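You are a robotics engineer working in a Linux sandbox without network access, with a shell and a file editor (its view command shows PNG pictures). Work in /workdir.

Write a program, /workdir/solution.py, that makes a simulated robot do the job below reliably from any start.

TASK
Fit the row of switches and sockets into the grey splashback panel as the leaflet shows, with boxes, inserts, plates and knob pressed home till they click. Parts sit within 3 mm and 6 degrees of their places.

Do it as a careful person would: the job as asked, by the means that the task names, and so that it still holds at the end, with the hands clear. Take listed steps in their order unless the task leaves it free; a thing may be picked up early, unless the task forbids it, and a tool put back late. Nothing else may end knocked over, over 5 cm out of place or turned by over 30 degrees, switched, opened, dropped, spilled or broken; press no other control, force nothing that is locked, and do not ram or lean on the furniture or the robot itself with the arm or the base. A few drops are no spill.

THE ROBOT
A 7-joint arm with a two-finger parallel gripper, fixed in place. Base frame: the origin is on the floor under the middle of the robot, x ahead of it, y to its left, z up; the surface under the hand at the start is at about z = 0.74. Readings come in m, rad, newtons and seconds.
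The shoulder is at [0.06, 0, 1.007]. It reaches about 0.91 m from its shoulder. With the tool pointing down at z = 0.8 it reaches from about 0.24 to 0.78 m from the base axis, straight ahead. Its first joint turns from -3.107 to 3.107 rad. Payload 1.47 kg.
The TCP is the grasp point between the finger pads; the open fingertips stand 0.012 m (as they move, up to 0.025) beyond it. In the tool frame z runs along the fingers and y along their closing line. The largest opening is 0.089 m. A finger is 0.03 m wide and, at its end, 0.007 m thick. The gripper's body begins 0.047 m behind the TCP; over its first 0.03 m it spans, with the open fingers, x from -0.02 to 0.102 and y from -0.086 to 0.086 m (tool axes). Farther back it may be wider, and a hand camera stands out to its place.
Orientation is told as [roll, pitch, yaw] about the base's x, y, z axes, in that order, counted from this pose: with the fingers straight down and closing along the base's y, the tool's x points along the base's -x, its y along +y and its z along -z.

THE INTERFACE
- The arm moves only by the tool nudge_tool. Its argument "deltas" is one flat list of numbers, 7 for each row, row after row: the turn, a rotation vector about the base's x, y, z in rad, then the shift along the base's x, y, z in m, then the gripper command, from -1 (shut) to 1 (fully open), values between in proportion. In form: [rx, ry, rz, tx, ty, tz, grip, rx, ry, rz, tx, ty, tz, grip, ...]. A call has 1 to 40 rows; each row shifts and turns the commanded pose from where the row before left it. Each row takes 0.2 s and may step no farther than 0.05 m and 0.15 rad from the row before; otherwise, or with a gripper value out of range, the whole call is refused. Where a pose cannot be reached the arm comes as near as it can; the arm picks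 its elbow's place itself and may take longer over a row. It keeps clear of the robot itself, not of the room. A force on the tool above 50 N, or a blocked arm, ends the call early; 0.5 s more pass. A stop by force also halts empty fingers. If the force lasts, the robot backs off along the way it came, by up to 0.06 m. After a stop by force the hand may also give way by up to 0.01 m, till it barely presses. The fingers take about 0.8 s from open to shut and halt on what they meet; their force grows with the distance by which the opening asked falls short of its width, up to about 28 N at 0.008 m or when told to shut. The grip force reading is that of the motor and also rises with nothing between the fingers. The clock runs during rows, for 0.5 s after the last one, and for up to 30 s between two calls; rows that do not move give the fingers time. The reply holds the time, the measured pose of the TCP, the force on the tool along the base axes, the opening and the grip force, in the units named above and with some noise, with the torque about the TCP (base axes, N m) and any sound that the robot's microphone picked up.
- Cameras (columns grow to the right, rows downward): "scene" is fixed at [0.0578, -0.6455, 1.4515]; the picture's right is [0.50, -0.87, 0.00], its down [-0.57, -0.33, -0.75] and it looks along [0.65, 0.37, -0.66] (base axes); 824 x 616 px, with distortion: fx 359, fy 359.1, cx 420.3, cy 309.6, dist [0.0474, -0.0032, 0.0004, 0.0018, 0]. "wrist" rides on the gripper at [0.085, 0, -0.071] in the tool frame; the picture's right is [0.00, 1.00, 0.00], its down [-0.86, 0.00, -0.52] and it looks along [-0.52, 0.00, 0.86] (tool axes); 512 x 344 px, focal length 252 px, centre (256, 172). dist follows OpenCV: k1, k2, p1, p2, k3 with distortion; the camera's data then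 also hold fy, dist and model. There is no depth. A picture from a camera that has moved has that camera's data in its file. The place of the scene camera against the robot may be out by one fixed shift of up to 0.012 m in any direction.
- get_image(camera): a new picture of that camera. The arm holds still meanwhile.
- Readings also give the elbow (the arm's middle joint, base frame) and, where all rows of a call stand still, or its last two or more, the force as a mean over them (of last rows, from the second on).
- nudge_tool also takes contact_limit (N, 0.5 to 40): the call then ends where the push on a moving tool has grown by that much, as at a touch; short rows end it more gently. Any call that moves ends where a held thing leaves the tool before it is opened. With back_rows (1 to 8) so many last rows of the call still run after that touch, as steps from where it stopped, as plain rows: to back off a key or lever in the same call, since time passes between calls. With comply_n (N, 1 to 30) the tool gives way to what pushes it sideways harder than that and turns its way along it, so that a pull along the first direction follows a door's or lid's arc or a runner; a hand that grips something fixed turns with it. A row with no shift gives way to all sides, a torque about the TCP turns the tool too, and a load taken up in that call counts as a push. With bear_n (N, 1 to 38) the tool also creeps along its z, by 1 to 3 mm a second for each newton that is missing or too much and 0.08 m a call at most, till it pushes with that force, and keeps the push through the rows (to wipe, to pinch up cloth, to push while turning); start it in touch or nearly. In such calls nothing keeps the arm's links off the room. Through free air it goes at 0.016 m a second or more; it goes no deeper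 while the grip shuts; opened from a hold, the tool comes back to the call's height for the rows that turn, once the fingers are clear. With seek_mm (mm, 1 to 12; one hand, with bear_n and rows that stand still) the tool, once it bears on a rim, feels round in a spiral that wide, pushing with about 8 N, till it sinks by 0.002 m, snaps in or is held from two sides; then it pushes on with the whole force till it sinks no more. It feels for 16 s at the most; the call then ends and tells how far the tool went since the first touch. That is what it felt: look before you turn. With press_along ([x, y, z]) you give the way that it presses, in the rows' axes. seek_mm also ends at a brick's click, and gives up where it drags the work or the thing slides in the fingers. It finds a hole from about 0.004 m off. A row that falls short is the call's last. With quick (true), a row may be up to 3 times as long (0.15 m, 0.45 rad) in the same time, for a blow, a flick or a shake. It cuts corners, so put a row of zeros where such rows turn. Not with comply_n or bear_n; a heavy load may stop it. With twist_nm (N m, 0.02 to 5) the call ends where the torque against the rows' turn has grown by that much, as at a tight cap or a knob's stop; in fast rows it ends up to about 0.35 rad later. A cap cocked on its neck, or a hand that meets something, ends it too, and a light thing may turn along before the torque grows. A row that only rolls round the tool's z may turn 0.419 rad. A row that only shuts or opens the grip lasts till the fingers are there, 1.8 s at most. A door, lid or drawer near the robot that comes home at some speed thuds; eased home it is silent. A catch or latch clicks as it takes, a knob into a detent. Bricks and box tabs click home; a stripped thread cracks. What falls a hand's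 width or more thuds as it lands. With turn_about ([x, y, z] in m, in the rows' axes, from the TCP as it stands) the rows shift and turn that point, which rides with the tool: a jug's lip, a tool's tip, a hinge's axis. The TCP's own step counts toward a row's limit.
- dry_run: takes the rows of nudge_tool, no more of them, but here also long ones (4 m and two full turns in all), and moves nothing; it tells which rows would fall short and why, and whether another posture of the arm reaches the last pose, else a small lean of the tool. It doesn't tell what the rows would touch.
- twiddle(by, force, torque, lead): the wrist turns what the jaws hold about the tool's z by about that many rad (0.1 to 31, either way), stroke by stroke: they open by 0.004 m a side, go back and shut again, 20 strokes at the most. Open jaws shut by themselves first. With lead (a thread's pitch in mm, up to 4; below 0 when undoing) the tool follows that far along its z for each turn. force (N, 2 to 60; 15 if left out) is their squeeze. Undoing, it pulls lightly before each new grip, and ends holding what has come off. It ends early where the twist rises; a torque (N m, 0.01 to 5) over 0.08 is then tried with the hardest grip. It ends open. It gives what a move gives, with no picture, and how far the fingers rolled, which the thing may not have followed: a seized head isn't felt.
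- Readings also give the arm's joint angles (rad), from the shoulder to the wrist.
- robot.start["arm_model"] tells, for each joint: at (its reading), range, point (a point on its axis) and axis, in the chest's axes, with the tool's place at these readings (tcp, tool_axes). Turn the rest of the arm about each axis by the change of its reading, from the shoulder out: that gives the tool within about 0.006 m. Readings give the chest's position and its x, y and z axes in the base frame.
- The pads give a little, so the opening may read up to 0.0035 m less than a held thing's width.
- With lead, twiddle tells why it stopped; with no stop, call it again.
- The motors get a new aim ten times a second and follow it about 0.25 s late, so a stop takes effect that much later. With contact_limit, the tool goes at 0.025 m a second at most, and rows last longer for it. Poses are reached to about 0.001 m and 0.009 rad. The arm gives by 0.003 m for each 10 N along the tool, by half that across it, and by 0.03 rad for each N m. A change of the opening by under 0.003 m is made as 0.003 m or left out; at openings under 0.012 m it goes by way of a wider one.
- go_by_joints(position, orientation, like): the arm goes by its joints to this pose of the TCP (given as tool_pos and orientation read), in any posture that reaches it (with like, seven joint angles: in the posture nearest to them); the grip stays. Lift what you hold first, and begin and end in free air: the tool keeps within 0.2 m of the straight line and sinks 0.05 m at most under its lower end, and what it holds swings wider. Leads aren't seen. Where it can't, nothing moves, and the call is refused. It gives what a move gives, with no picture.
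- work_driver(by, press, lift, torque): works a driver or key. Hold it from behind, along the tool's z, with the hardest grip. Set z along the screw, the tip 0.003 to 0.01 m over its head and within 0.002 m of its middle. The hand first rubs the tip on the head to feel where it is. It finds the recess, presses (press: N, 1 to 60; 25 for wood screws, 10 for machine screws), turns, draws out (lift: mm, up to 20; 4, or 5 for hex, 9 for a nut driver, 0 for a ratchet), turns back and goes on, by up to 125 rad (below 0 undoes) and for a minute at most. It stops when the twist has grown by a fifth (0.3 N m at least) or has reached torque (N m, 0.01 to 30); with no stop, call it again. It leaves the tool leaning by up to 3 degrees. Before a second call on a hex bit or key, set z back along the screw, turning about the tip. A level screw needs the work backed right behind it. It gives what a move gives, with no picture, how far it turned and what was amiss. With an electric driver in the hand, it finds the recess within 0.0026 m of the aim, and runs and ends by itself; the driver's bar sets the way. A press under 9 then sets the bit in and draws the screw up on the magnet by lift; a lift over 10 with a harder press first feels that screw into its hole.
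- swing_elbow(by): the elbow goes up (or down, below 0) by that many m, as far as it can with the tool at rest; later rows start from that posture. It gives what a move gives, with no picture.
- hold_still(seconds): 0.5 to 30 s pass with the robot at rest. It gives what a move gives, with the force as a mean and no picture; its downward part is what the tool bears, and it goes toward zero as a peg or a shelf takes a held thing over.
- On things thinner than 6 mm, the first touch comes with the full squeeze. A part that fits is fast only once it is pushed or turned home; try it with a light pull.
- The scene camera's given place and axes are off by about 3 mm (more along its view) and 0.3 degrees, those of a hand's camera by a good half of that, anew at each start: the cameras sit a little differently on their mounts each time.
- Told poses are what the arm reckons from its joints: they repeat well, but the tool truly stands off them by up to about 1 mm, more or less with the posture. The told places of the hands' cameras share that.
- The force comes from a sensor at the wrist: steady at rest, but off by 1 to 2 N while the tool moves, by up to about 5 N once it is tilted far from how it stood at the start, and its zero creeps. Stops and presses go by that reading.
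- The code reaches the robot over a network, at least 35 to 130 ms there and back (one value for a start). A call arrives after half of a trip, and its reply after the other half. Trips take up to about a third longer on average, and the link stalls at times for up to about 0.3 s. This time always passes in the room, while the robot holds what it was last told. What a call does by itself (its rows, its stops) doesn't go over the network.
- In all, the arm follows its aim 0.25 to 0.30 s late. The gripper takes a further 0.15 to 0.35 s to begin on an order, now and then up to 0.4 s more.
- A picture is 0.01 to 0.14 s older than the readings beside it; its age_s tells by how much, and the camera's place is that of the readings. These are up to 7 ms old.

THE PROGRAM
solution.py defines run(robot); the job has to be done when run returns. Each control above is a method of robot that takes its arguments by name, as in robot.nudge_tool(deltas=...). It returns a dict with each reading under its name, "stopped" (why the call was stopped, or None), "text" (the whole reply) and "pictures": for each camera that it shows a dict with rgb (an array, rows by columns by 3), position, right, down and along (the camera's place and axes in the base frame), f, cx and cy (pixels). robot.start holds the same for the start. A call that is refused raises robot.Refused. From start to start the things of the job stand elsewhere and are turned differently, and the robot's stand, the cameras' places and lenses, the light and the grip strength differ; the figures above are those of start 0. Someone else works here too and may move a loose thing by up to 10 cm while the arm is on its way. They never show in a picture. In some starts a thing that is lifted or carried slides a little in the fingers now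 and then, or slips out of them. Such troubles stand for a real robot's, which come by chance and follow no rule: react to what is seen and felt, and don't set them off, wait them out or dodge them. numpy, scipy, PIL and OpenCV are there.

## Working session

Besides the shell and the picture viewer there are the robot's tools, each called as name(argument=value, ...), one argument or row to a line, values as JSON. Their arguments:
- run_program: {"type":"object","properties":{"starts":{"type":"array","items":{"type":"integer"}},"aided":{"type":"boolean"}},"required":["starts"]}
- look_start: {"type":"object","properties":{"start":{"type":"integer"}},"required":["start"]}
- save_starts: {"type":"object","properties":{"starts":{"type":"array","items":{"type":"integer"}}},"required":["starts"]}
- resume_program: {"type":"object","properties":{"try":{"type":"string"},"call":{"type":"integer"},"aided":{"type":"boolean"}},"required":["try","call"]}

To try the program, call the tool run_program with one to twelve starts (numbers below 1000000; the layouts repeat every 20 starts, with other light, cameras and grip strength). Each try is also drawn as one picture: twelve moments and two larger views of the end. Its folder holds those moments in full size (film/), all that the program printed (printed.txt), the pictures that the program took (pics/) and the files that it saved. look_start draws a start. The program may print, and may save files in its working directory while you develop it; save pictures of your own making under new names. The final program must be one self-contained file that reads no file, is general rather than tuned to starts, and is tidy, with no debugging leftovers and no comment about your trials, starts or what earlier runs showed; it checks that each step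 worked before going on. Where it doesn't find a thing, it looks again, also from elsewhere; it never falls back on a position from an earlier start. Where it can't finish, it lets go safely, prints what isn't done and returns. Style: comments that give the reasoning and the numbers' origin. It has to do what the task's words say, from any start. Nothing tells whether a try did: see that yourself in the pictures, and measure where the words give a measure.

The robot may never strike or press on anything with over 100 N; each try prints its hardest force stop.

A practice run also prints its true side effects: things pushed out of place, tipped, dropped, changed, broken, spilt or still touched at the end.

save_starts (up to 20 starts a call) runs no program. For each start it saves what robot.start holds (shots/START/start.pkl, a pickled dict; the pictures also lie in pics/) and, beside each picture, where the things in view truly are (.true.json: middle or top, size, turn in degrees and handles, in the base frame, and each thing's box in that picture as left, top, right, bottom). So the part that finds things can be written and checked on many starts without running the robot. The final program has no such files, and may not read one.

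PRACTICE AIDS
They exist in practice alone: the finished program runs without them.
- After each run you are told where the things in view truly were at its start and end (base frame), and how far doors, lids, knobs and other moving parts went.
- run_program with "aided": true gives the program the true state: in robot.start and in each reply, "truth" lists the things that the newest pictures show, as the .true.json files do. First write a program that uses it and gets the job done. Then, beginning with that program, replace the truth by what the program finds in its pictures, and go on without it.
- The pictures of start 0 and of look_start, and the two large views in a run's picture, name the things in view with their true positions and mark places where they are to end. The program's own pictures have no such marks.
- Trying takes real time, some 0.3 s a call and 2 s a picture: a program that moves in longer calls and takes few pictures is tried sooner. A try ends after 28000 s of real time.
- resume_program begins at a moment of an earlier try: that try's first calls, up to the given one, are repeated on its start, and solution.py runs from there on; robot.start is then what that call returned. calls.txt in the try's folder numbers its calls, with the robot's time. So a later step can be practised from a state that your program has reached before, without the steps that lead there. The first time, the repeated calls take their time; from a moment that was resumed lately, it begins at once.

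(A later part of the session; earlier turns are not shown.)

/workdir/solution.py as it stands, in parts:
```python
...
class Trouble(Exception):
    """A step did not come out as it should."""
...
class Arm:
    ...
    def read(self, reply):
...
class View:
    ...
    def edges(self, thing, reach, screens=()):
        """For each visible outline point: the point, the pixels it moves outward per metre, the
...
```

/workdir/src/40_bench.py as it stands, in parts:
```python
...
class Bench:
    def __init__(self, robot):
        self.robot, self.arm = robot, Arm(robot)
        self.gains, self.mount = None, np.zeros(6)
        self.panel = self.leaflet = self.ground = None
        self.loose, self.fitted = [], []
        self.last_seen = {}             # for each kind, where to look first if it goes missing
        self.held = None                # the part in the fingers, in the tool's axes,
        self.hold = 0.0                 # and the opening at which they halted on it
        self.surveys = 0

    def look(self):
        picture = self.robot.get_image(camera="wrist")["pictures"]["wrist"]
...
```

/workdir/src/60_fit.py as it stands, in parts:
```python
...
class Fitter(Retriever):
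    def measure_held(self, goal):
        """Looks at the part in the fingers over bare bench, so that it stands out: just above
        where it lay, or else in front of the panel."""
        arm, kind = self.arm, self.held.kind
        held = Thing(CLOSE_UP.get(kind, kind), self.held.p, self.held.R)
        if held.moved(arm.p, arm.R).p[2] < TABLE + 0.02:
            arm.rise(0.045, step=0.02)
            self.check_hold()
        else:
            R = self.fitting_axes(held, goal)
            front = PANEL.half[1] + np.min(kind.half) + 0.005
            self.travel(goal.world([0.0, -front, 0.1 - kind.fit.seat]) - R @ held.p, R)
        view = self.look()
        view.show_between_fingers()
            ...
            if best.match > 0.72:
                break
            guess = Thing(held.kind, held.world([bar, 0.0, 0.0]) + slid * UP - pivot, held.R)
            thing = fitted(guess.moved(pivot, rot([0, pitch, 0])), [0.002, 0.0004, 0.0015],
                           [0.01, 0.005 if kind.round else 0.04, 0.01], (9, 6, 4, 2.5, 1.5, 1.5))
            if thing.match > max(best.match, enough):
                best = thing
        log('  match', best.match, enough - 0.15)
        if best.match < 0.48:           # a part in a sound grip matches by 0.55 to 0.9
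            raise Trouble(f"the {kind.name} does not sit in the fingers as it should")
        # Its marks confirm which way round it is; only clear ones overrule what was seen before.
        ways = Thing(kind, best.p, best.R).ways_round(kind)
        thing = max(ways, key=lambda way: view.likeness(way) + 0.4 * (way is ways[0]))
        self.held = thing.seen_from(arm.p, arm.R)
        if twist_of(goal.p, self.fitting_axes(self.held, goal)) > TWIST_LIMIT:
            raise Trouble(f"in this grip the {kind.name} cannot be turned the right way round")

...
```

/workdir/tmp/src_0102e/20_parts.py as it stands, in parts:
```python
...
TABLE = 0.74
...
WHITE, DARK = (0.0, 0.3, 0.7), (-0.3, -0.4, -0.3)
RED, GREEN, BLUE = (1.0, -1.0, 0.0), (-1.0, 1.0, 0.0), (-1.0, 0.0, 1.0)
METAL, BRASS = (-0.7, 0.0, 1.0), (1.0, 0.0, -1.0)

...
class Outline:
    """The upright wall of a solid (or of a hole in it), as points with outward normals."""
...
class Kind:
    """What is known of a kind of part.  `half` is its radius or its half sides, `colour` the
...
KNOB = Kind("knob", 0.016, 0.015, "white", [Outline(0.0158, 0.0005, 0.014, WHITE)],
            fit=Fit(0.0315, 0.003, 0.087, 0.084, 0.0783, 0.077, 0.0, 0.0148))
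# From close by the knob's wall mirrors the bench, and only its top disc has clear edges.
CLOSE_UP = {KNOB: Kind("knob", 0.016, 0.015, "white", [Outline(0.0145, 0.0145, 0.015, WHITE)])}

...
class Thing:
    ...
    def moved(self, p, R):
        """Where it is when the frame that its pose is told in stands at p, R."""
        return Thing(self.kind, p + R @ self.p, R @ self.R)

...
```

```bash
cd /workdir; cp -r src tmp/src_0102f; python3 - <<'P'
import re
def sub(f,a,b):
    s=open(f).read(); assert s.count(a)==1,(f,a); open(f,'w').write(s.replace(a,b))
sub('src/20_parts.py','''METAL, BRASS = (-0.7, 0.0, 1.0), (1.0, 0.0, -1.0)''','''METAL, BRASS, GREY = (-0.7, 0.0, 1.0), (1.0, 0.0, -1.0), (-1.4, 0.0, 2.0)''')
sub('src/20_parts.py','''# From close by the knob's wall mirrors the bench, and only its top disc has clear edges.
CLOSE_UP = {KNOB: Kind("knob", 0.016, 0.015, "white", [Outline(0.0145, 0.0145, 0.015, WHITE)])}''',
'''# From close by the knob's wall mirrors the bench, and only its top disc has clear edges.  In the
# hand's shade that is no brighter than the bench, only greyer.
CLOSE_UP = {KNOB: Kind("knob", 0.016, 0.015, "white", [Outline(0.0145, 0.0145, 0.015, GREY)])}''')
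sub('src/40_bench.py','''        self.surveys = 0
''','''        self.surveys = 0
        self.misfits = 0                # looks in a row at a held part that did not match it
''')
sub('src/60_fit.py','''        """Looks at the part in the fingers over bare bench, so that it stands out: just above
        where it lay, or else in front of the panel."""''','''        """Looks at the part in the fingers over bare bench, so that it stands out: just above
        where it lay, or else, and in case that background misleads, in front of the panel."""''')
sub('src/60_fit.py','''        if held.moved(arm.p, arm.R).p[2] < TABLE + 0.02:''','''        if held.moved(arm.p, arm.R).p[2] < TABLE + 0.02 and self.misfits % 2 == 0:''')
sub('src/60_fit.py','''        if best.match < 0.48:           # a part in a sound grip matches by 0.55 to 0.9
            raise Trouble(f"the {kind.name} does not sit in the fingers as it should")
''','''        if best.match < 0.48:           # a part in a sound grip matches by 0.55 to 0.9
            self.misfits += 1
            raise Trouble(f"the {kind.name} does not sit in the fingers as it should")
        self.misfits = 0
''')
P
tmp/final.sh; cp solution.py tmp/final_v4.py; awk 'length>100' solution.py | wc -l; cat src/55_cavity.py; cat src/37_stray.py
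```

```text
0
# ---------------------------------------------------------------------------------------------
# A plate may lie under the board, between the battens.  The open hand does not pass a hole, so
# the shut fingers drag the plate against the far batten and tip it up there, like a coin in a
# corner, till its edge stands in the hole and can be pinched.  Poses are told in the hole's
# cross-section: y toward that batten, z up from the bench, lean of the fingertips toward it.
# ---------------------------------------------------------------------------------------------
BATTEN = 0.047              # from the row's middle to a batten's inner face
FINGER = 0.0055             # a fingertip's thickness at its rounded end
PINCH = 0.018               # how far the fingers reach over the edge of a pinched plate
SCOPE = 0.014               # how far shut fingers on a plate can go from the hole's middle


def raised_edge(angle, thickness):
    """The middle of the free edge of a plate that is tipped up in the batten's corner."""
    c, s = np.cos(angle), np.sin(angle)
    along, across = np.array([-c, s]), np.array([s, c])
    return [BATTEN - thickness * s, 0.0] + 0.055 * along + thickness / 2 * across


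class Retriever(Handler):
    def view_into(self, hole):
        """A picture from straight above a hole, of which only the inside counts."""
        R = tool_axes(hole.yaw + np.pi / 2, 0.35)
        self.arm.set_opening(MAX_OPENING)
        self.travel(hole.world([0.0, -0.012, 0.185]) - R @ CAMERA_AT, R)
        view = self.look()
        for z in (0.045, PANEL_HEIGHT):
            rim = hole.world([at_height(0.0322 * unit(a), z) for a in np.arange(0, 2 * np.pi, 0.1)])
            view.clear *= view.patch(rim)
        return view

    def plate_under(self, hole):
        """The plate that lies under a hole, or None.  The rim hides much of it, so it counts as
        there if nearly all of its outline that does show lies on edges."""
        view = self.view_into(hole)
        if view.colour_class(BOX.colour).sum() > 0.15 * view.clear.sum():
            raise Missing("a box lies under the board, and its flange is wider than the holes")
        rough = view.fit(view.place_near(PLATES[-1], hole.p, np.arange(0, np.pi / 2, 0.06), 0.038))
        plate = view.identify(rough, PLATES)
        log('  under', plate.kind.name, plate.match, plate.visible, plate.likeness, hole.local(plate.p) * 1e3, _err(plate) if plate.match > 0.5 else '')
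        return plate if plate.match > 0.75 * np.clip(plate.visible / 0.6, 0.6, 1.0) else None

    def hole_pose(self, hole, point, lean, aside=0.0):
        """The pose that brings the spot `aside` of the fingertips (toward the batten) to y, z."""
        R = tool_axes(hole.yaw, lean, hole.yaw + np.pi / 2)
        return hole.world([0.0, *point]) + aside * R[:, 1] - tip_length(0.0) * R[:, 2], R

    def line_up(self, hole, plate):
        """Drags the plate a step toward its place against the batten; tells whether it was there
        already.  Twisted on the spot it would stay behind the fingers; while it slides to and fro
        it turns along easily."""
        q, askew = hole.local(plate.p)[:2], wrap(plate.yaw - hole.yaw, np.pi / 2)
        square = abs(q[0]) < 0.004 and abs(askew) < 0.08
        if square and q[1] > BATTEN - 0.0275 - 0.0045:
            return True
        # It is squared up first, and only then pushed against the batten, with some to spare.
        shift = np.array([-1.1 * q[0], (0.023 if square else 0.008) - q[1]])
        sways = int(abs(askew) / 0.25 + 0.75)
        share = np.linspace(0, 1, 8 + 8 * sways)
        start = np.clip(np.clip(q, -SCOPE - shift, SCOPE - shift), -SCOPE, SCOPE)
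        path = (start + np.outer(share, shift)
                + np.outer(np.sin(2 * np.pi * sways * share), [0.005, 0.0]))
        self.drag(hole.world(np.c_[np.clip(path, -SCOPE, SCOPE), np.full(len(path), 0.013)]),
                  hole.yaw + np.pi / 2, -askew)
        return False

    def arc(self, hole, thickness, first, last, rows, aside=FINGER):
        """Poses on the rising edge, between two stances of (plate's slope, lean) in degrees."""
        return [self.hole_pose(hole, raised_edge(angle, thickness), lean, aside)
                for angle, lean in np.radians(np.linspace(first, last, rows + 1))]

    def push_up(self, hole, thickness, first, last, rows, force):
        """Follows an arc while pushing along the plate; tells whether the plate still resists."""
        arm, poses = self.arm, self.arc(hole, thickness, first, last, rows)
        slope = max(np.radians(first[0] + last[0]) / 2 - 0.1, 0.0)
        steps = [np.r_[turn_between(a[1], b[1]), b[0] - a[0]] for a, b in zip(poses, poses[1:])]
        if not arm.bear(steps, force, hole.R @ [0.0, np.cos(slope), -np.sin(slope)]):
            return False
        corner = hole.local(arm.p + arm.R @ [0.0, -FINGER, tip_length(0.0)])[1:]
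        gap = min(np.linalg.norm(corner - raised_edge(angle, thickness))
                  for angle in np.arange(0, 1.2, 0.01))
        log('   arc', last, corner * 1e3, 'gap %.1f' % (gap * 1e3), hole.R.T @ arm.force)
        return gap < 0.004 and np.linalg.norm(arm.force) > force / 2

    def tip_up(self, hole, thickness):
        """Tips the plate up by its near edge; tells whether it still stands against the fingers."""
        arm = self.arm
        arm.set_opening(0.0)
        self.travel(*self.hole_pose(hole, (0.0, 0.08), -0.14))
        arm.follow([self.hole_pose(hole, (-0.013, 0.04), -0.14),
                    self.hole_pose(hole, (-0.021, 0.024), -0.14)], step=0.012)
        for y, step in ((-0.021, 0.003), (-0.0165, 0.001)):
            arm.line(*self.hole_pose(hole, (y, thickness - 0.0045), -0.14), step=step,
                     contact_limit=4.0)
        arm.feel_down(0.006, step=0.001)    # a shoulder of the finger lands on the plate's top
        if (arm.tip_height > hole.p[2] + thickness - 0.003
                or not self.push_up(hole, thickness, (0, -8), (0, -8), 4, 8.0)
                or not self.push_up(hole, thickness, (0, -8), (18, -6), 8, 8.0)):
            return False
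        # Near 28 degrees the plate can jump in its corner, and shut fingers would take that as a
        # blow.  Opened, the far finger folds on its spring instead: it pushes with just 3 N.  The
        # hand keeps bearing while they open, or the plate falls.
        arm.ask_opening(0.016)
        arm.bear([np.zeros(6)] * 4, 4.0, hole.R @ [0.0, np.cos(0.25), -np.sin(0.25)])
        arm.wait(0.4)
        arm.follow(self.arc(hole, thickness, (18, -6), (19, -5), 1, 0.003)[1:]
                   + self.arc(hole, thickness, (28, -2), (44, 4), 2, 0.003))
        return arm.follow(self.arc(hole, thickness, (45, 8), (49, 26), 4, 0.003))

    def pinch(self, hole, thickness):
        """From the tipped-up plate to a pinch on its faces; tells whether that holds it.  The far
        finger stays on the edge while the near one swings in under it, 4 mm deep.  Opening wider
        then takes the far finger off, and the plate falls onto the near one."""
        arm, foot = self.arm, np.array([BATTEN - 0.77 * thickness, 0.0])
        # 0.7 rad is as far as the hand can lean over the board.
        arm.follow([self.hole_pose(hole, foot + (-0.031, 0.0445), 0.7),
                    self.hole_pose(hole, foot + (-0.0285, 0.0453), 0.7)], step=0.003)
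        arm.set_opening(0.026)
        arm.set_opening(thickness + 0.007)
        arm.line(*self.hole_pose(hole, foot + (-0.0258, 0.0422), 0.52), step=0.003)
        arm.line(arm.aim[0] + 0.008 * arm.aim[1][:, 2], step=0.002, contact_limit=4.0)
        arm.set_opening(0.0)
        return abs(arm.opening - thickness) < 0.004

    def draw_out(self, hole, kind):
        """Draws the pinched plate out along itself; tells whether it came."""
        arm, thickness = self.arm, kind.outlines[0].top
        clear = arm.aim[0] + hole.R @ [0.0, -0.005, 0.004]
        free = arm.follow([(clear, arm.aim[1]), (clear - 0.065 * arm.aim[1][:, 2], arm.aim[1])],
                          step=0.005, contact_limit=8.0)
        if not free or abs(arm.opening - thickness) > 0.004:
            return False
        self.held = Thing(kind, [0.0, -thickness / 2, tip_length(thickness) + 0.0275 - PINCH],
                          np.array([[-1.0, 0.0, 0.0], [0.0, 0.0, 1.0], [0.0, 1.0, 0.0]]))
        self.hold = arm.opening
        return True

    def lay_flat(self):
        """Stands the pinched plate on its far edge, with the hand leaning as far as is safe; the
        lower finger then lets the near edge down and slips out from under it."""
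        arm, lean = self.arm, 0.8
        arm.rise(0.01)
        spot = self.set_down([tool_axes(twist, lean, twist + np.pi / 2) for twist in (0.0, -0.6)])
        self.held = None
        arm.set_opening(self.hold + 0.012)
        back = -at_height(arm.R[:, 2], 0.0) / np.sin(lean)
        low = arm.aim[0] + 0.018 * back - (arm.tip_height - spot[2] - 0.021) * UP
        arm.follow([(low, arm.aim[1]), (low + 0.015 * back, arm.aim[1])], step=0.004)
        arm.rise(0.03)
        self.look_around(spot)

    def back_out(self):
        """Lets the plate fall back and takes the fingers out of the hole."""
        arm = self.arm
        self.held, arm.aim = None, (arm.p, arm.R)
        if arm.opening > 0.003:
            arm.set_opening(arm.opening + 0.005)
        arm.line(arm.p - 0.03 * arm.R[:, 2], step=0.006)
        arm.set_opening(0.0)
        arm.rise(0.04)

    def clear_cavity(self):
        """Brings out what lies under the board, before the boxes shut the holes for good."""
        holes = [Thing(PANEL, self.panel.world([x, 0.0, 0.0]), self.panel.R) for x in SLOTS]
        for _ in range(50):
            for kind in filter(self.astray, PLATES):    # one that fell may lie in the way
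                found = self.rescue(kind)
                if found:
                    self.grip(*found)
                    self.lay_aside()
            plate = next(filter(None, map(self.plate_under, holes)), None)
            if plate is None:
                return
            holes.sort(key=lambda other: np.linalg.norm(other.p - plate.p))
            hole, thickness = holes[0], plate.kind.outlines[0].top
            if not self.line_up(hole, plate):
                continue
            _snap(self, 'tip_up')
            if (self.tip_up(hole, thickness) and self.pinch(hole, thickness)
                    and self.draw_out(hole, plate.kind)):
                log('ATTEMPT drawn')
                self.lay_flat()
            else:
                log('ATTEMPT failed')
                self.back_out()
        raise Missing(f"the {plate.kind.name} lies under the board and does not come out")


def leaders(points, scores, count, crowd):
    """The numbers of the best points, but of those within 30 mm of each other only a `crowd`."""
    chosen = []
    for i in np.argsort(-scores)[:8 * count]:
        if len(chosen) == count:
            break
        if np.sum(np.linalg.norm((points[chosen] - points[i])[:, :2], axis=1) < 0.03) < crowd:
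            chosen.append(i)
    return chosen


def rough_poses(views, kind, centre, known):
    """Poses at any slant, within 0.2 m of `centre`, in which a part's colours end at its outlines
    in all views; best first.  Many random poses each climb toward that, first on blurred
    pictures and then on ever sharper ones."""
    rng, top = np.random.default_rng(0), kind.outlines[0].top * UP
    points = np.vstack([o.tops[::2] for o in kind.outlines]) - top
    normals = np.vstack([o.normals[::2] for o in kind.outlines])
    metal = np.concatenate([np.full(len(o.tops[::2]), o.mix is METAL) for o in kind.outlines])
    underside = Thing(kind, -top, np.eye(3)).corners() * [0.7, 0.7, 1.0]
    images = [np.dstack([view.colour_class(kind.colour), view.colour_class("grey")])
              for view in views]

    def blurred(width):
        return [cv2.GaussianBlur(image, (0, 0), width) for image in images]

    def placed(p, R, points):
        return p[:, None] + np.einsum("nij,kj->nki", R, points)

    def free(p):        # of the panel, and of known things that could be taken for this one
        return np.min([o.distance(p) for o in known
                       if o.kind.colour in (kind.colour, PANEL.colour)], 0) > 0.007

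    def scores(p, R, maps, margin):
        total = 0.0
        for view, image in zip(views, maps):
            inside, outside = (sample(image, view.project(placed(p, R, points + way * normals)))
                               for way in (-margin, margin))
            ends = inside * (1 - outside)
            total = total + np.where(metal, ends[..., 1], ends[..., 0]).mean(1)
        above_bench = placed(p, R, underside)[..., 2].min(1) > TABLE - 0.004
        return total * (free(p) & above_bench & (R[:, 2, 2] > 0.1))

    # The middle of its top is where its colour stands out in most views.
    p = at_height(centre, TABLE) + rng.uniform([-0.2, -0.2, 0.005], [0.2, 0.2, 0.11], (150000, 3))
    p = p[free(p)]
    shown = [sample(near[..., 0] - far[..., 0], view.project(p))
             for view, near, far in zip(views, blurred(4), blurred(25))]
    stands_out = np.median(shown, 0) + np.min(shown, 0)
    p = np.repeat(p[leaders(p, stands_out, 600, 100)], 8, 0)
    slants = rot(rng.normal(0, [0.5, 0.5, 0], p.shape))
    R = slants @ rot(rng.uniform(-np.pi, np.pi, (len(p), 1)) * UP)
    levers = [0.03, np.max(kind.half), np.max(kind.half)]
    for margin, count, rounds in ((0.009, 600, 10), (0.006, 250, 24), (0.004, 80, 60),
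                                  (0.0025, 32, 60)):
        maps = blurred(400 * margin)
        score = scores(p, R, maps, margin)
        keep = leaders(p, score, count, count // 4)
        p, R, score = p[keep], R[keep], score[keep]
        for _ in range(rounds):
            size = margin * rng.uniform(0.1, 0.7, (len(p), 1))
            q = p + size * rng.normal(size=p.shape)
            turned = R @ rot(size * rng.normal(size=p.shape) / levers)
            new = scores(q, turned, maps, margin)
            better = new > score
            p[better], R[better], score[better] = q[better], turned[better], new[better]
    return [Thing(kind, p[i] - R[i] @ top, R[i]) for i in leaders(p, score, 12, 4)]


def best_fit(views, guesses, panel):
    """Fits parts that may lie at any slant to the views; gives the best, or None if it is poor."""
    screens, bench = [panel], panel.p[2]

    def best_way(thing, kind):
        return max(((view.likeness(way, screens), way.R) for way in thing.ways_round(kind)
                    for view in views), key=lambda option: option[0])

    for thing in guesses:
        kind = thing.kind
        for freedom in (0.004, 0.002):
            views[0].fit(thing, [freedom] * 3 + [30 * freedom] * 3, screens, others=views[1:])
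        if np.abs(thing.corners()[:, 2] - bench).max() < 0.008:     # no prop is as thin as that
            thing.p, thing.R = at_height(thing.p, bench), rot_z(thing.yaw)
            views[0].fit(thing, None, screens, others=views[1:])
        thing.likeness, thing.R = best_way(thing, kind)
        rivals = [other for other in PLATES if kind.face_up in PLATES and other is not kind]
        if (any(best_way(thing, other)[0] > thing.likeness for other in rivals)
                or kind is KNOB and best_way(thing, FACE_DOWN[KNOB])[0] > KNOB_HOLE):
            thing.likeness = 0.0
    for k in {t.kind for t in guesses}: b = max([t for t in guesses if t.kind is k], key=lambda t: t.score); log('   fine', k.name, 'm%.2f l%.2f' % (b.match, b.likeness), b.p * 1e3, 'tilt %.0f' % np.degrees(np.arccos(min(b.R[2, 2], 1))))
    best = max(guesses, key=lambda thing: thing.score)
    return best if best.score > 0.25 else None


def either_side_up(thing):
    """Guesses for a part whose top has been found, but which may be the other way up."""
    top = thing.world(thing.kind.outlines[0].top * UP)
    return [Thing(kind, top - kind.outlines[0].top * thing.R[:, 2], thing.R)
            for kind in (thing.kind.face_up, FACE_DOWN.get(thing.kind.face_up)) if kind]
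```

run_program(
  starts=[423,440,441,442,443,444,445,446,447,448,449],
)

```text
start 423: the program ran to its end; ended at 757 s after 414 calls; force stops 0; side effects: none; picture: runs/120_start423/film.png
truly, at the start (base frame, m): cover frame middle [0.306, 0.281, 0.746], turned -47.0 degrees; flush box middle [0.141, 0.434, 0.758], turned -90.0 degrees; flush box middle [0.002, 0.585, 0.758], turned 70.0 degrees; flush box middle [0.466, 0.51, 0.758], turned 39.0 degrees; flush box middle [0.241, 0.59, 0.758], turned -12.0 degrees; red light switch insert middle [0.662, -0.072, 0.758], turned 21.0 degrees; blue dimmer insert middle [0.508, 0.109, 0.766], turned -76.0 degrees; black socket insert middle [0.64, 0.169, 0.758], turned 170.0 degrees; green aerial insert middle [0.588, 0.03, 0.758], turned -33.0 degrees; rocker plate middle [0.641, 0.336, 0.748], turned 172.0 degrees; dimmer plate middle [0.389, 0.571, 0.746], turned 13.0 degrees; socket plate middle [0.788, 0.319, 0.748], turned -166.0 degrees; aerial plate middle [0.332, 0.661, 0.748], turned 28.0 degrees; dimmer knob middle [0.727, 0.012, 0.747], turned -178.0 degrees
truly, at the end (base frame, m): cover frame middle [0.451, 0.352, 0.803], turned -45.0 degrees; rocker plate middle [0.376, 0.427, 0.812], turned -45.0 degrees; dimmer plate middle [0.426, 0.377, 0.81], turned -45.0 degrees; socket plate middle [0.476, 0.327, 0.812], turned 135.0 degrees; aerial plate middle [0.526, 0.277, 0.812], turned -45.0 degrees; dimmer knob middle [0.426, 0.377, 0.824], turned -134.0 degrees; leaflet middle [0.619, 0.603, 0.873], turned -49.0 degrees
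All parts are fitted.

start 440: the program ran to its end; ended at 121 s after 53 calls; force stops 0; side effects: none; picture: runs/120_start440/film.png
truly, at the start (base frame, m): cover frame middle [0.384, 0.033, 0.746], turned -95.0 degrees; flush box middle [0.519, -0.008, 0.758], turned -122.0 degrees; flush box middle [0.516, 0.375, 0.758], turned 100.0 degrees; flush box middle [0.635, 0.045, 0.758], turned -59.0 degrees; flush box middle [0.413, 0.492, 0.758], turned -12.0 degrees; red light switch insert middle [0.446, -0.273, 0.758], turned -26.0 degrees; blue dimmer insert middle [0.547, -0.537, 0.766], turned -105.0 degrees; black socket insert middle [0.373, -0.502, 0.758], turned 64.0 degrees; green aerial insert middle [0.67, -0.36, 0.758], turned -58.0 degrees; rocker plate middle [0.627, -0.198, 0.748], turned -144.0 degrees; dimmer plate middle [0.603, 0.256, 0.746], turned -2.0 degrees; socket plate middle [0.336, -0.274, 0.748], turned 175.0 degrees; aerial plate middle [0.705, 0.352, 0.748], turned 26.0 degrees; dimmer knob middle [0.478, -0.458, 0.747], turned -111.0 degrees
truly, at the end (base frame, m): cover frame middle [0.384, 0.033, 0.746], turned -95.0 degrees; flush box middle [0.519, -0.008, 0.758], turned -122.0 degrees; flush box middle [0.635, 0.045, 0.758], turned -59.0 degrees; red light switch insert middle [0.446, -0.273, 0.758], turned -26.0 degrees; blue dimmer insert middle [0.547, -0.537, 0.766], turned -105.0 degrees; black socket insert middle [0.373, -0.502, 0.758], turned 64.0 degrees; green aerial insert middle [0.67, -0.36, 0.758], turned -58.0 degrees; rocker plate middle [0.627, -0.198, 0.748], turned -144.0 degrees; dimmer plate middle [0.603, 0.256, 0.746], turned -2.0 degrees; socket plate middle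 [0.336, -0.274, 0.748], turned 175.0 degrees; aerial plate middle [0.705, 0.352, 0.748], turned 26.0 degrees; dimmer knob middle [0.478, -0.458, 0.747], turned -111.0 degrees; leaflet middle [0.842, -0.033, 0.873], turned -98.0 degrees
a box lies under the board, and its flange is wider than the holes
Not fitted: box, box, box, box, red insert, blue insert, black insert, green insert, cover frame, rocker plate, dimmer plate, socket plate, aerial plate, knob

start 441: the program ran to its end; ended at 760 s after 418 calls; force stops 0; side effects: none; picture: runs/120_start441/film.png
truly, at the start (base frame, m): cover frame middle [0.412, 0.21, 0.746], turned -49.0 degrees; flush box middle [0.472, 0.493, 0.758], turned 139.0 degrees; flush box middle [0.121, 0.448, 0.758], turned 28.0 degrees; flush box middle [0.286, 0.511, 0.758], turned -76.0 degrees; flush box middle [0.166, 0.556, 0.758], turned 8.0 degrees; red light switch insert middle [0.594, 0.368, 0.758], turned 33.0 degrees; blue dimmer insert middle [0.552, 0.053, 0.766], turned -146.0 degrees; black socket insert middle [0.661, 0.156, 0.758], turned 3.0 degrees; green aerial insert middle [0.683, -0.056, 0.758], turned -44.0 degrees; rocker plate middle [0.719, 0.268, 0.748], turned 106.0 degrees; dimmer plate middle [0.36, 0.602, 0.746], turned -25.0 degrees; socket plate middle [0.901, 0.075, 0.748], turned -131.0 degrees; aerial plate middle [0.273, 0.679, 0.748], turned -81.0 degrees; dimmer knob middle [0.749, -0.119, 0.747], turned 155.0 degrees
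truly, at the end (base frame, m): cover frame middle [0.487, 0.317, 0.803], turned -45.0 degrees; green aerial insert middle [0.562, 0.241, 0.793], turned -45.0 degrees; rocker plate middle [0.411, 0.392, 0.812], turned -45.0 degrees; dimmer plate middle [0.461, 0.342, 0.81], turned -45.0 degrees; socket plate middle [0.512, 0.292, 0.812], turned -45.0 degrees; aerial plate middle [0.562, 0.241, 0.812], turned -45.0 degrees; dimmer knob middle [0.461, 0.342, 0.824], turned -151.0 degrees; leaflet middle [0.636, 0.58, 0.873], turned -47.0 degrees
All parts are fitted.

start 442: the program ran to its end; ended at 749 s after 410 calls; force stops 0; side effects: none; picture: runs/120_start442/film.png
truly, at the start (base frame, m): cover frame middle [0.377, 0.16, 0.746], turned -39.0 degrees; flush box middle [0.219, 0.317, 0.758], turned -40.0 degrees; flush box middle [0.117, 0.376, 0.758], turned -49.0 degrees; flush box middle [0.264, 0.405, 0.758], turned 141.0 degrees; flush box middle [0.176, 0.46, 0.758], turned -25.0 degrees; red light switch insert middle [0.541, -0.053, 0.758], turned 103.0 degrees; blue dimmer insert middle [0.769, -0.045, 0.766], turned 70.0 degrees; black socket insert middle [0.651, 0.287, 0.758], turned 133.0 degrees; green aerial insert middle [0.704, -0.144, 0.758], turned 64.0 degrees; rocker plate middle [0.677, 0.022, 0.748], turned 154.0 degrees; dimmer plate middle [0.258, 0.684, 0.746], turned -119.0 degrees; socket plate middle [0.609, 0.127, 0.748], turned 0.0 degrees; aerial plate middle [0.263, 0.563, 0.748], turned -65.0 degrees; dimmer knob middle [0.718, 0.127, 0.747], turned 150.0 degrees; leaflet middle [0.69, 0.492, 0.873], turned -42.0 degrees
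truly, at the end (base frame, m): cover frame middle [0.451, 0.282, 0.803], turned -45.0 degrees; rocker plate middle [0.376, 0.357, 0.812], turned -45.0 degrees; dimmer plate middle [0.426, 0.307, 0.81], turned -135.0 degrees; socket plate middle [0.476, 0.256, 0.812], turned -45.0 degrees; aerial plate middle [0.526, 0.206, 0.812], turned -45.0 degrees; dimmer knob middle [0.426, 0.307, 0.824], turned -175.0 degrees; leaflet middle [0.69, 0.492, 0.873], turned -42.0 degrees
All parts are fitted.

start 443: the program ran to its end; ended at 811 s after 436 calls; force stops 0; side effects: none; picture: runs/120_start443/film.png
truly, at the start (base frame, m): cover frame middle [0.306, 0.281, 0.746], turned -47.0 degrees; flush box middle [0.141, 0.434, 0.758], turned -90.0 degrees; flush box middle [0.002, 0.585, 0.758], turned 70.0 degrees; flush box middle [0.466, 0.51, 0.758], turned 39.0 degrees; flush box middle [0.241, 0.59, 0.758], turned -12.0 degrees; red light switch insert middle [0.662, -0.072, 0.758], turned 21.0 degrees; blue dimmer insert middle [0.508, 0.109, 0.766], turned -76.0 degrees; black socket insert middle [0.64, 0.169, 0.758], turned 170.0 degrees; green aerial insert middle [0.588, 0.03, 0.758], turned -33.0 degrees; rocker plate middle [0.641, 0.336, 0.748], turned 172.0 degrees; dimmer plate middle [0.389, 0.571, 0.746], turned 13.0 degrees; socket plate middle [0.788, 0.319, 0.748], turned -166.0 degrees; aerial plate middle [0.332, 0.661, 0.748], turned 28.0 degrees; dimmer knob middle [0.727, 0.012, 0.747], turned -178.0 degrees; leaflet middle [0.619, 0.603, 0.873], turned -49.0 degrees
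truly, at the end (base frame, m): cover frame middle [0.451, 0.352, 0.803], turned -45.0 degrees; rocker plate middle [0.376, 0.427, 0.812], turned -45.0 degrees; dimmer plate middle [0.426, 0.377, 0.81], turned -45.0 degrees; socket plate middle [0.476, 0.327, 0.812], turned 135.0 degrees; aerial plate middle [0.526, 0.277, 0.812], turned -45.0 degrees; dimmer knob middle [0.426, 0.377, 0.824], turned -134.0 degrees; leaflet middle [0.619, 0.603, 0.873], turned -49.0 degrees
the fingers did not take the green insert as they should
the cover frame does not sit in the fingers as it should
the cover frame has slipped out of the fingers
All parts are fitted.

start 444: the program ran to its end; ended at 671 s after 381 calls; force stops 0; side effects: none; picture: runs/120_start444/film.png
truly, at the start (base frame, m): cover frame middle [0.309, 0.232, 0.746], turned -44.0 degrees; flush box middle [0.431, 0.452, 0.758], turned 41.0 degrees; flush box middle [0.006, 0.522, 0.758], turned 167.0 degrees; flush box middle [0.229, 0.567, 0.758], turned -75.0 degrees; flush box middle [0.103, 0.44, 0.758], turned 126.0 degrees; red light switch insert middle [0.478, 0.082, 0.758], turned -19.0 degrees; blue dimmer insert middle [0.524, 0.37, 0.766], turned -62.0 degrees; black socket insert middle [0.749, 0.044, 0.758], turned 39.0 degrees; green aerial insert middle [0.536, -0.021, 0.758], turned -94.0 degrees; rocker plate middle [0.644, 0.102, 0.748], turned -32.0 degrees; dimmer plate middle [0.379, 0.545, 0.746], turned -37.0 degrees; socket plate middle [0.7, 0.187, 0.748], turned -150.0 degrees; aerial plate middle [0.179, 0.691, 0.748], turned -104.0 degrees; dimmer knob middle [0.545, 0.235, 0.747], turned -118.0 degrees
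truly, at the end (base frame, m): cover frame middle [0.38, 0.352, 0.803], turned -45.0 degrees; rocker plate middle [0.305, 0.427, 0.812], turned -45.0 degrees; dimmer plate middle [0.355, 0.377, 0.81], turned -45.0 degrees; socket plate middle [0.406, 0.327, 0.812], turned -45.0 degrees; aerial plate middle [0.456, 0.277, 0.812], turned 135.0 degrees; dimmer knob middle [0.355, 0.377, 0.824], turned -27.0 degrees; leaflet middle [0.545, 0.644, 0.873], turned -47.0 degrees
All parts are fitted.

start 445: the program ran to its end; ended at 738 s after 411 calls; force stops 0; side effects: none; picture: runs/120_start445/film.png
truly, at the start (base frame, m): cover frame middle [0.272, 0.281, 0.746], turned -45.0 degrees; flush box middle [0.057, 0.448, 0.758], turned -92.0 degrees; flush box middle [-0.036, 0.537, 0.758], turned -30.0 degrees; flush box middle [0.416, 0.482, 0.758], turned 136.0 degrees; flush box middle [0.245, 0.546, 0.758], turned -124.0 degrees; red light switch insert middle [0.554, 0.338, 0.758], turned 143.0 degrees; blue dimmer insert middle [0.418, 0.081, 0.766], turned -77.0 degrees; black socket insert middle [0.6, 0.209, 0.758], turned -175.0 degrees; green aerial insert middle [0.496, -0.021, 0.758], turned 69.0 degrees; rocker plate middle [0.735, 0.283, 0.748], turned -133.0 degrees; dimmer plate middle [0.052, 0.635, 0.746], turned -119.0 degrees; socket plate middle [0.749, 0.107, 0.748], turned -151.0 degrees; aerial plate middle [0.213, 0.788, 0.748], turned 4.0 degrees; dimmer knob middle [0.562, 0.038, 0.747], turned -160.0 degrees; leaflet middle [0.61, 0.592, 0.873], turned -48.0 degrees
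truly, at the end (base frame, m): cover frame middle [0.381, 0.352, 0.803], turned -45.0 degrees; rocker plate middle [0.305, 0.427, 0.812], turned -45.0 degrees; dimmer plate middle [0.355, 0.377, 0.81], turned -134.0 degrees; socket plate middle [0.406, 0.327, 0.812], turned -45.0 degrees; aerial plate middle [0.456, 0.277, 0.812], turned -45.0 degrees; dimmer knob middle [0.355, 0.377, 0.824], turned -118.0 degrees; leaflet middle [0.61, 0.592, 0.873], turned -48.0 degrees
All parts are fitted.

start 446: the program ran to its end; ended at 807 s after 441 calls; force stops 0; side effects: none; picture: runs/120_start446/film.png
truly, at the start (base frame, m): cover frame middle [0.399, 0.234, 0.746], turned -49.0 degrees; flush box middle [0.192, 0.384, 0.758], turned -128.0 degrees; flush box middle [0.077, 0.542, 0.758], turned 150.0 degrees; flush box middle [0.168, 0.591, 0.758], turned 35.0 degrees; flush box middle [0.277, 0.619, 0.758], turned -140.0 degrees; red light switch insert middle [0.622, 0.406, 0.758], turned -164.0 degrees; blue dimmer insert middle [0.597, 0.056, 0.766], turned -124.0 degrees; black socket insert middle [0.645, 0.156, 0.758], turned 150.0 degrees; green aerial insert middle [0.696, -0.003, 0.758], turned -27.0 degrees; rocker plate middle [0.838, 0.084, 0.748], turned -105.0 degrees; dimmer plate middle [0.37, 0.515, 0.746], turned -120.0 degrees; socket plate middle [0.748, 0.19, 0.748], turned -54.0 degrees; aerial plate middle [0.243, 0.467, 0.748], turned 5.0 degrees; dimmer knob middle [0.777, -0.096, 0.747], turned -150.0 degrees
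truly, at the end (base frame, m): cover frame middle [0.487, 0.317, 0.803], turned -45.0 degrees; red light switch insert middle [0.411, 0.392, 0.793], turned 135.0 degrees; rocker plate middle [0.411, 0.392, 0.812], turned -45.0 degrees; dimmer plate middle [0.461, 0.342, 0.81], turned 135.0 degrees; socket plate middle [0.512, 0.292, 0.812], turned -45.0 degrees; aerial plate middle [0.562, 0.241, 0.812], turned -45.0 degrees; dimmer knob middle [0.461, 0.342, 0.824], turned -98.0 degrees; leaflet middle [0.698, 0.577, 0.873], turned -41.0 degrees
All parts are fitted.

start 447: the program ran to its end; ended at 872 s after 504 calls; force stops 0; side effects: none; picture: runs/120_start447/film.png
truly, at the start (base frame, m): cover frame middle [0.437, 0.261, 0.746], turned -48.0 degrees; flush box middle [0.201, 0.443, 0.758], turned -41.0 degrees; flush box middle [0.267, 0.655, 0.758], turned 41.0 degrees; flush box middle [0.497, 0.542, 0.758], turned 49.0 degrees; flush box middle [0.077, 0.603, 0.758], turned 168.0 degrees; red light switch insert middle [0.668, 0.212, 0.758], turned 147.0 degrees; blue dimmer insert middle [0.604, 0.095, 0.766], turned -147.0 degrees; black socket insert middle [0.825, 0.268, 0.758], turned 72.0 degrees; green aerial insert middle [0.856, 0.09, 0.758], turned -105.0 degrees; rocker plate middle [0.726, 0.109, 0.748], turned -18.0 degrees; dimmer plate middle [0.421, 0.655, 0.746], turned -97.0 degrees; socket plate middle [0.789, -0.069, 0.748], turned 4.0 degrees; aerial plate middle [0.279, 0.516, 0.748], turned 3.0 degrees; dimmer knob middle [0.732, 0.005, 0.747], turned -44.0 degrees
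truly, at the end (base frame, m): cover frame middle [0.487, 0.387, 0.803], turned -45.0 degrees; rocker plate middle [0.411, 0.463, 0.812], turned -45.0 degrees; dimmer plate middle [0.461, 0.413, 0.81], turned -135.0 degrees; socket plate middle [0.512, 0.362, 0.812], turned 135.0 degrees; aerial plate middle [0.562, 0.312, 0.812], turned -45.0 degrees; dimmer knob middle [0.461, 0.413, 0.824], turned -1.0 degrees; leaflet middle [0.659, 0.666, 0.873], turned -46.0 degrees
All parts are fitted.

start 448: the program ran to its end; ended at 755 s after 407 calls; force stops 0; side effects: none; picture: runs/120_start448/film.png
truly, at the start (base frame, m): cover frame middle [0.293, 0.235, 0.746], turned -43.0 degrees; flush box middle [0.076, 0.43, 0.758], turned 96.0 degrees; flush box middle [-0.004, 0.699, 0.758], turned -171.0 degrees; flush box middle [0.247, 0.543, 0.758], turned -151.0 degrees; flush box middle [0.376, 0.506, 0.758], turned -139.0 degrees; red light switch insert middle [0.5, 0.156, 0.758], turned -47.0 degrees; blue dimmer insert middle [0.539, -0.046, 0.766], turned 19.0 degrees; black socket insert middle [0.689, -0.018, 0.758], turned -130.0 degrees; green aerial insert middle [0.729, 0.157, 0.758], turned 82.0 degrees; rocker plate middle [0.481, 0.044, 0.748], turned 105.0 degrees; dimmer plate middle [0.322, 0.618, 0.746], turned -141.0 degrees; socket plate middle [0.637, 0.271, 0.748], turned -144.0 degrees; aerial plate middle [0.173, 0.626, 0.748], turned -33.0 degrees; dimmer knob middle [0.637, 0.125, 0.747], turned -105.0 degrees
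truly, at the end (base frame, m): cover frame middle [0.381, 0.352, 0.803], turned -45.0 degrees; rocker plate middle [0.305, 0.427, 0.812], turned -45.0 degrees; dimmer plate middle [0.355, 0.377, 0.81], turned -134.0 degrees; socket plate middle [0.406, 0.327, 0.812], turned -45.0 degrees; aerial plate middle [0.456, 0.277, 0.812], turned -45.0 degrees; dimmer knob middle [0.355, 0.377, 0.824], turned -71.0 degrees; leaflet middle [0.641, 0.509, 0.873], turned -48.0 degrees
the blue insert has slipped out of the fingers
All parts are fitted.

start 449: the program ran to its end; ended at 857 s after 466 calls; force stops 0; side effects: none; picture: runs/120_start449/film.png
truly, at the start (base frame, m): cover frame middle [0.277, 0.226, 0.746], turned -50.0 degrees; flush box middle [0.122, 0.393, 0.758], turned -62.0 degrees; flush box middle [0.18, 0.537, 0.758], turned 121.0 degrees; flush box middle [0.291, 0.766, 0.758], turned -124.0 degrees; flush box middle [0.104, 0.777, 0.758], turned 35.0 degrees; red light switch insert middle [0.523, 0.202, 0.758], turned -119.0 degrees; blue dimmer insert middle [0.623, 0.121, 0.766], turned -132.0 degrees; black socket insert middle [0.747, 0.167, 0.758], turned 109.0 degrees; green aerial insert middle [0.451, 0.055, 0.758], turned -38.0 degrees; rocker plate middle [0.488, 0.457, 0.748], turned -116.0 degrees; dimmer plate middle [0.347, 0.578, 0.746], turned -22.0 degrees; socket plate middle [0.588, 0.33, 0.748], turned 160.0 degrees; aerial plate middle [0.14, 0.662, 0.748], turned 91.0 degrees; dimmer knob middle [0.562, 0.042, 0.747], turned 18.0 degrees; leaflet middle [0.55, 0.639, 0.873], turned -47.0 degrees
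truly, at the end (base frame, m): cover frame middle [0.345, 0.388, 0.803], turned -45.0 degrees; rocker plate middle [0.27, 0.463, 0.812], turned -45.0 degrees; dimmer plate middle [0.32, 0.413, 0.81], turned -46.0 degrees; socket plate middle [0.37, 0.362, 0.812], turned 135.0 degrees; aerial plate middle [0.42, 0.312, 0.812], turned 135.0 degrees; dimmer knob middle [0.32, 0.413, 0.824], turned 58.0 degrees; leaflet middle [0.55, 0.639, 0.873], turned -47.0 degrees
the red insert has slipped out of the fingers
All parts are fitted.
```

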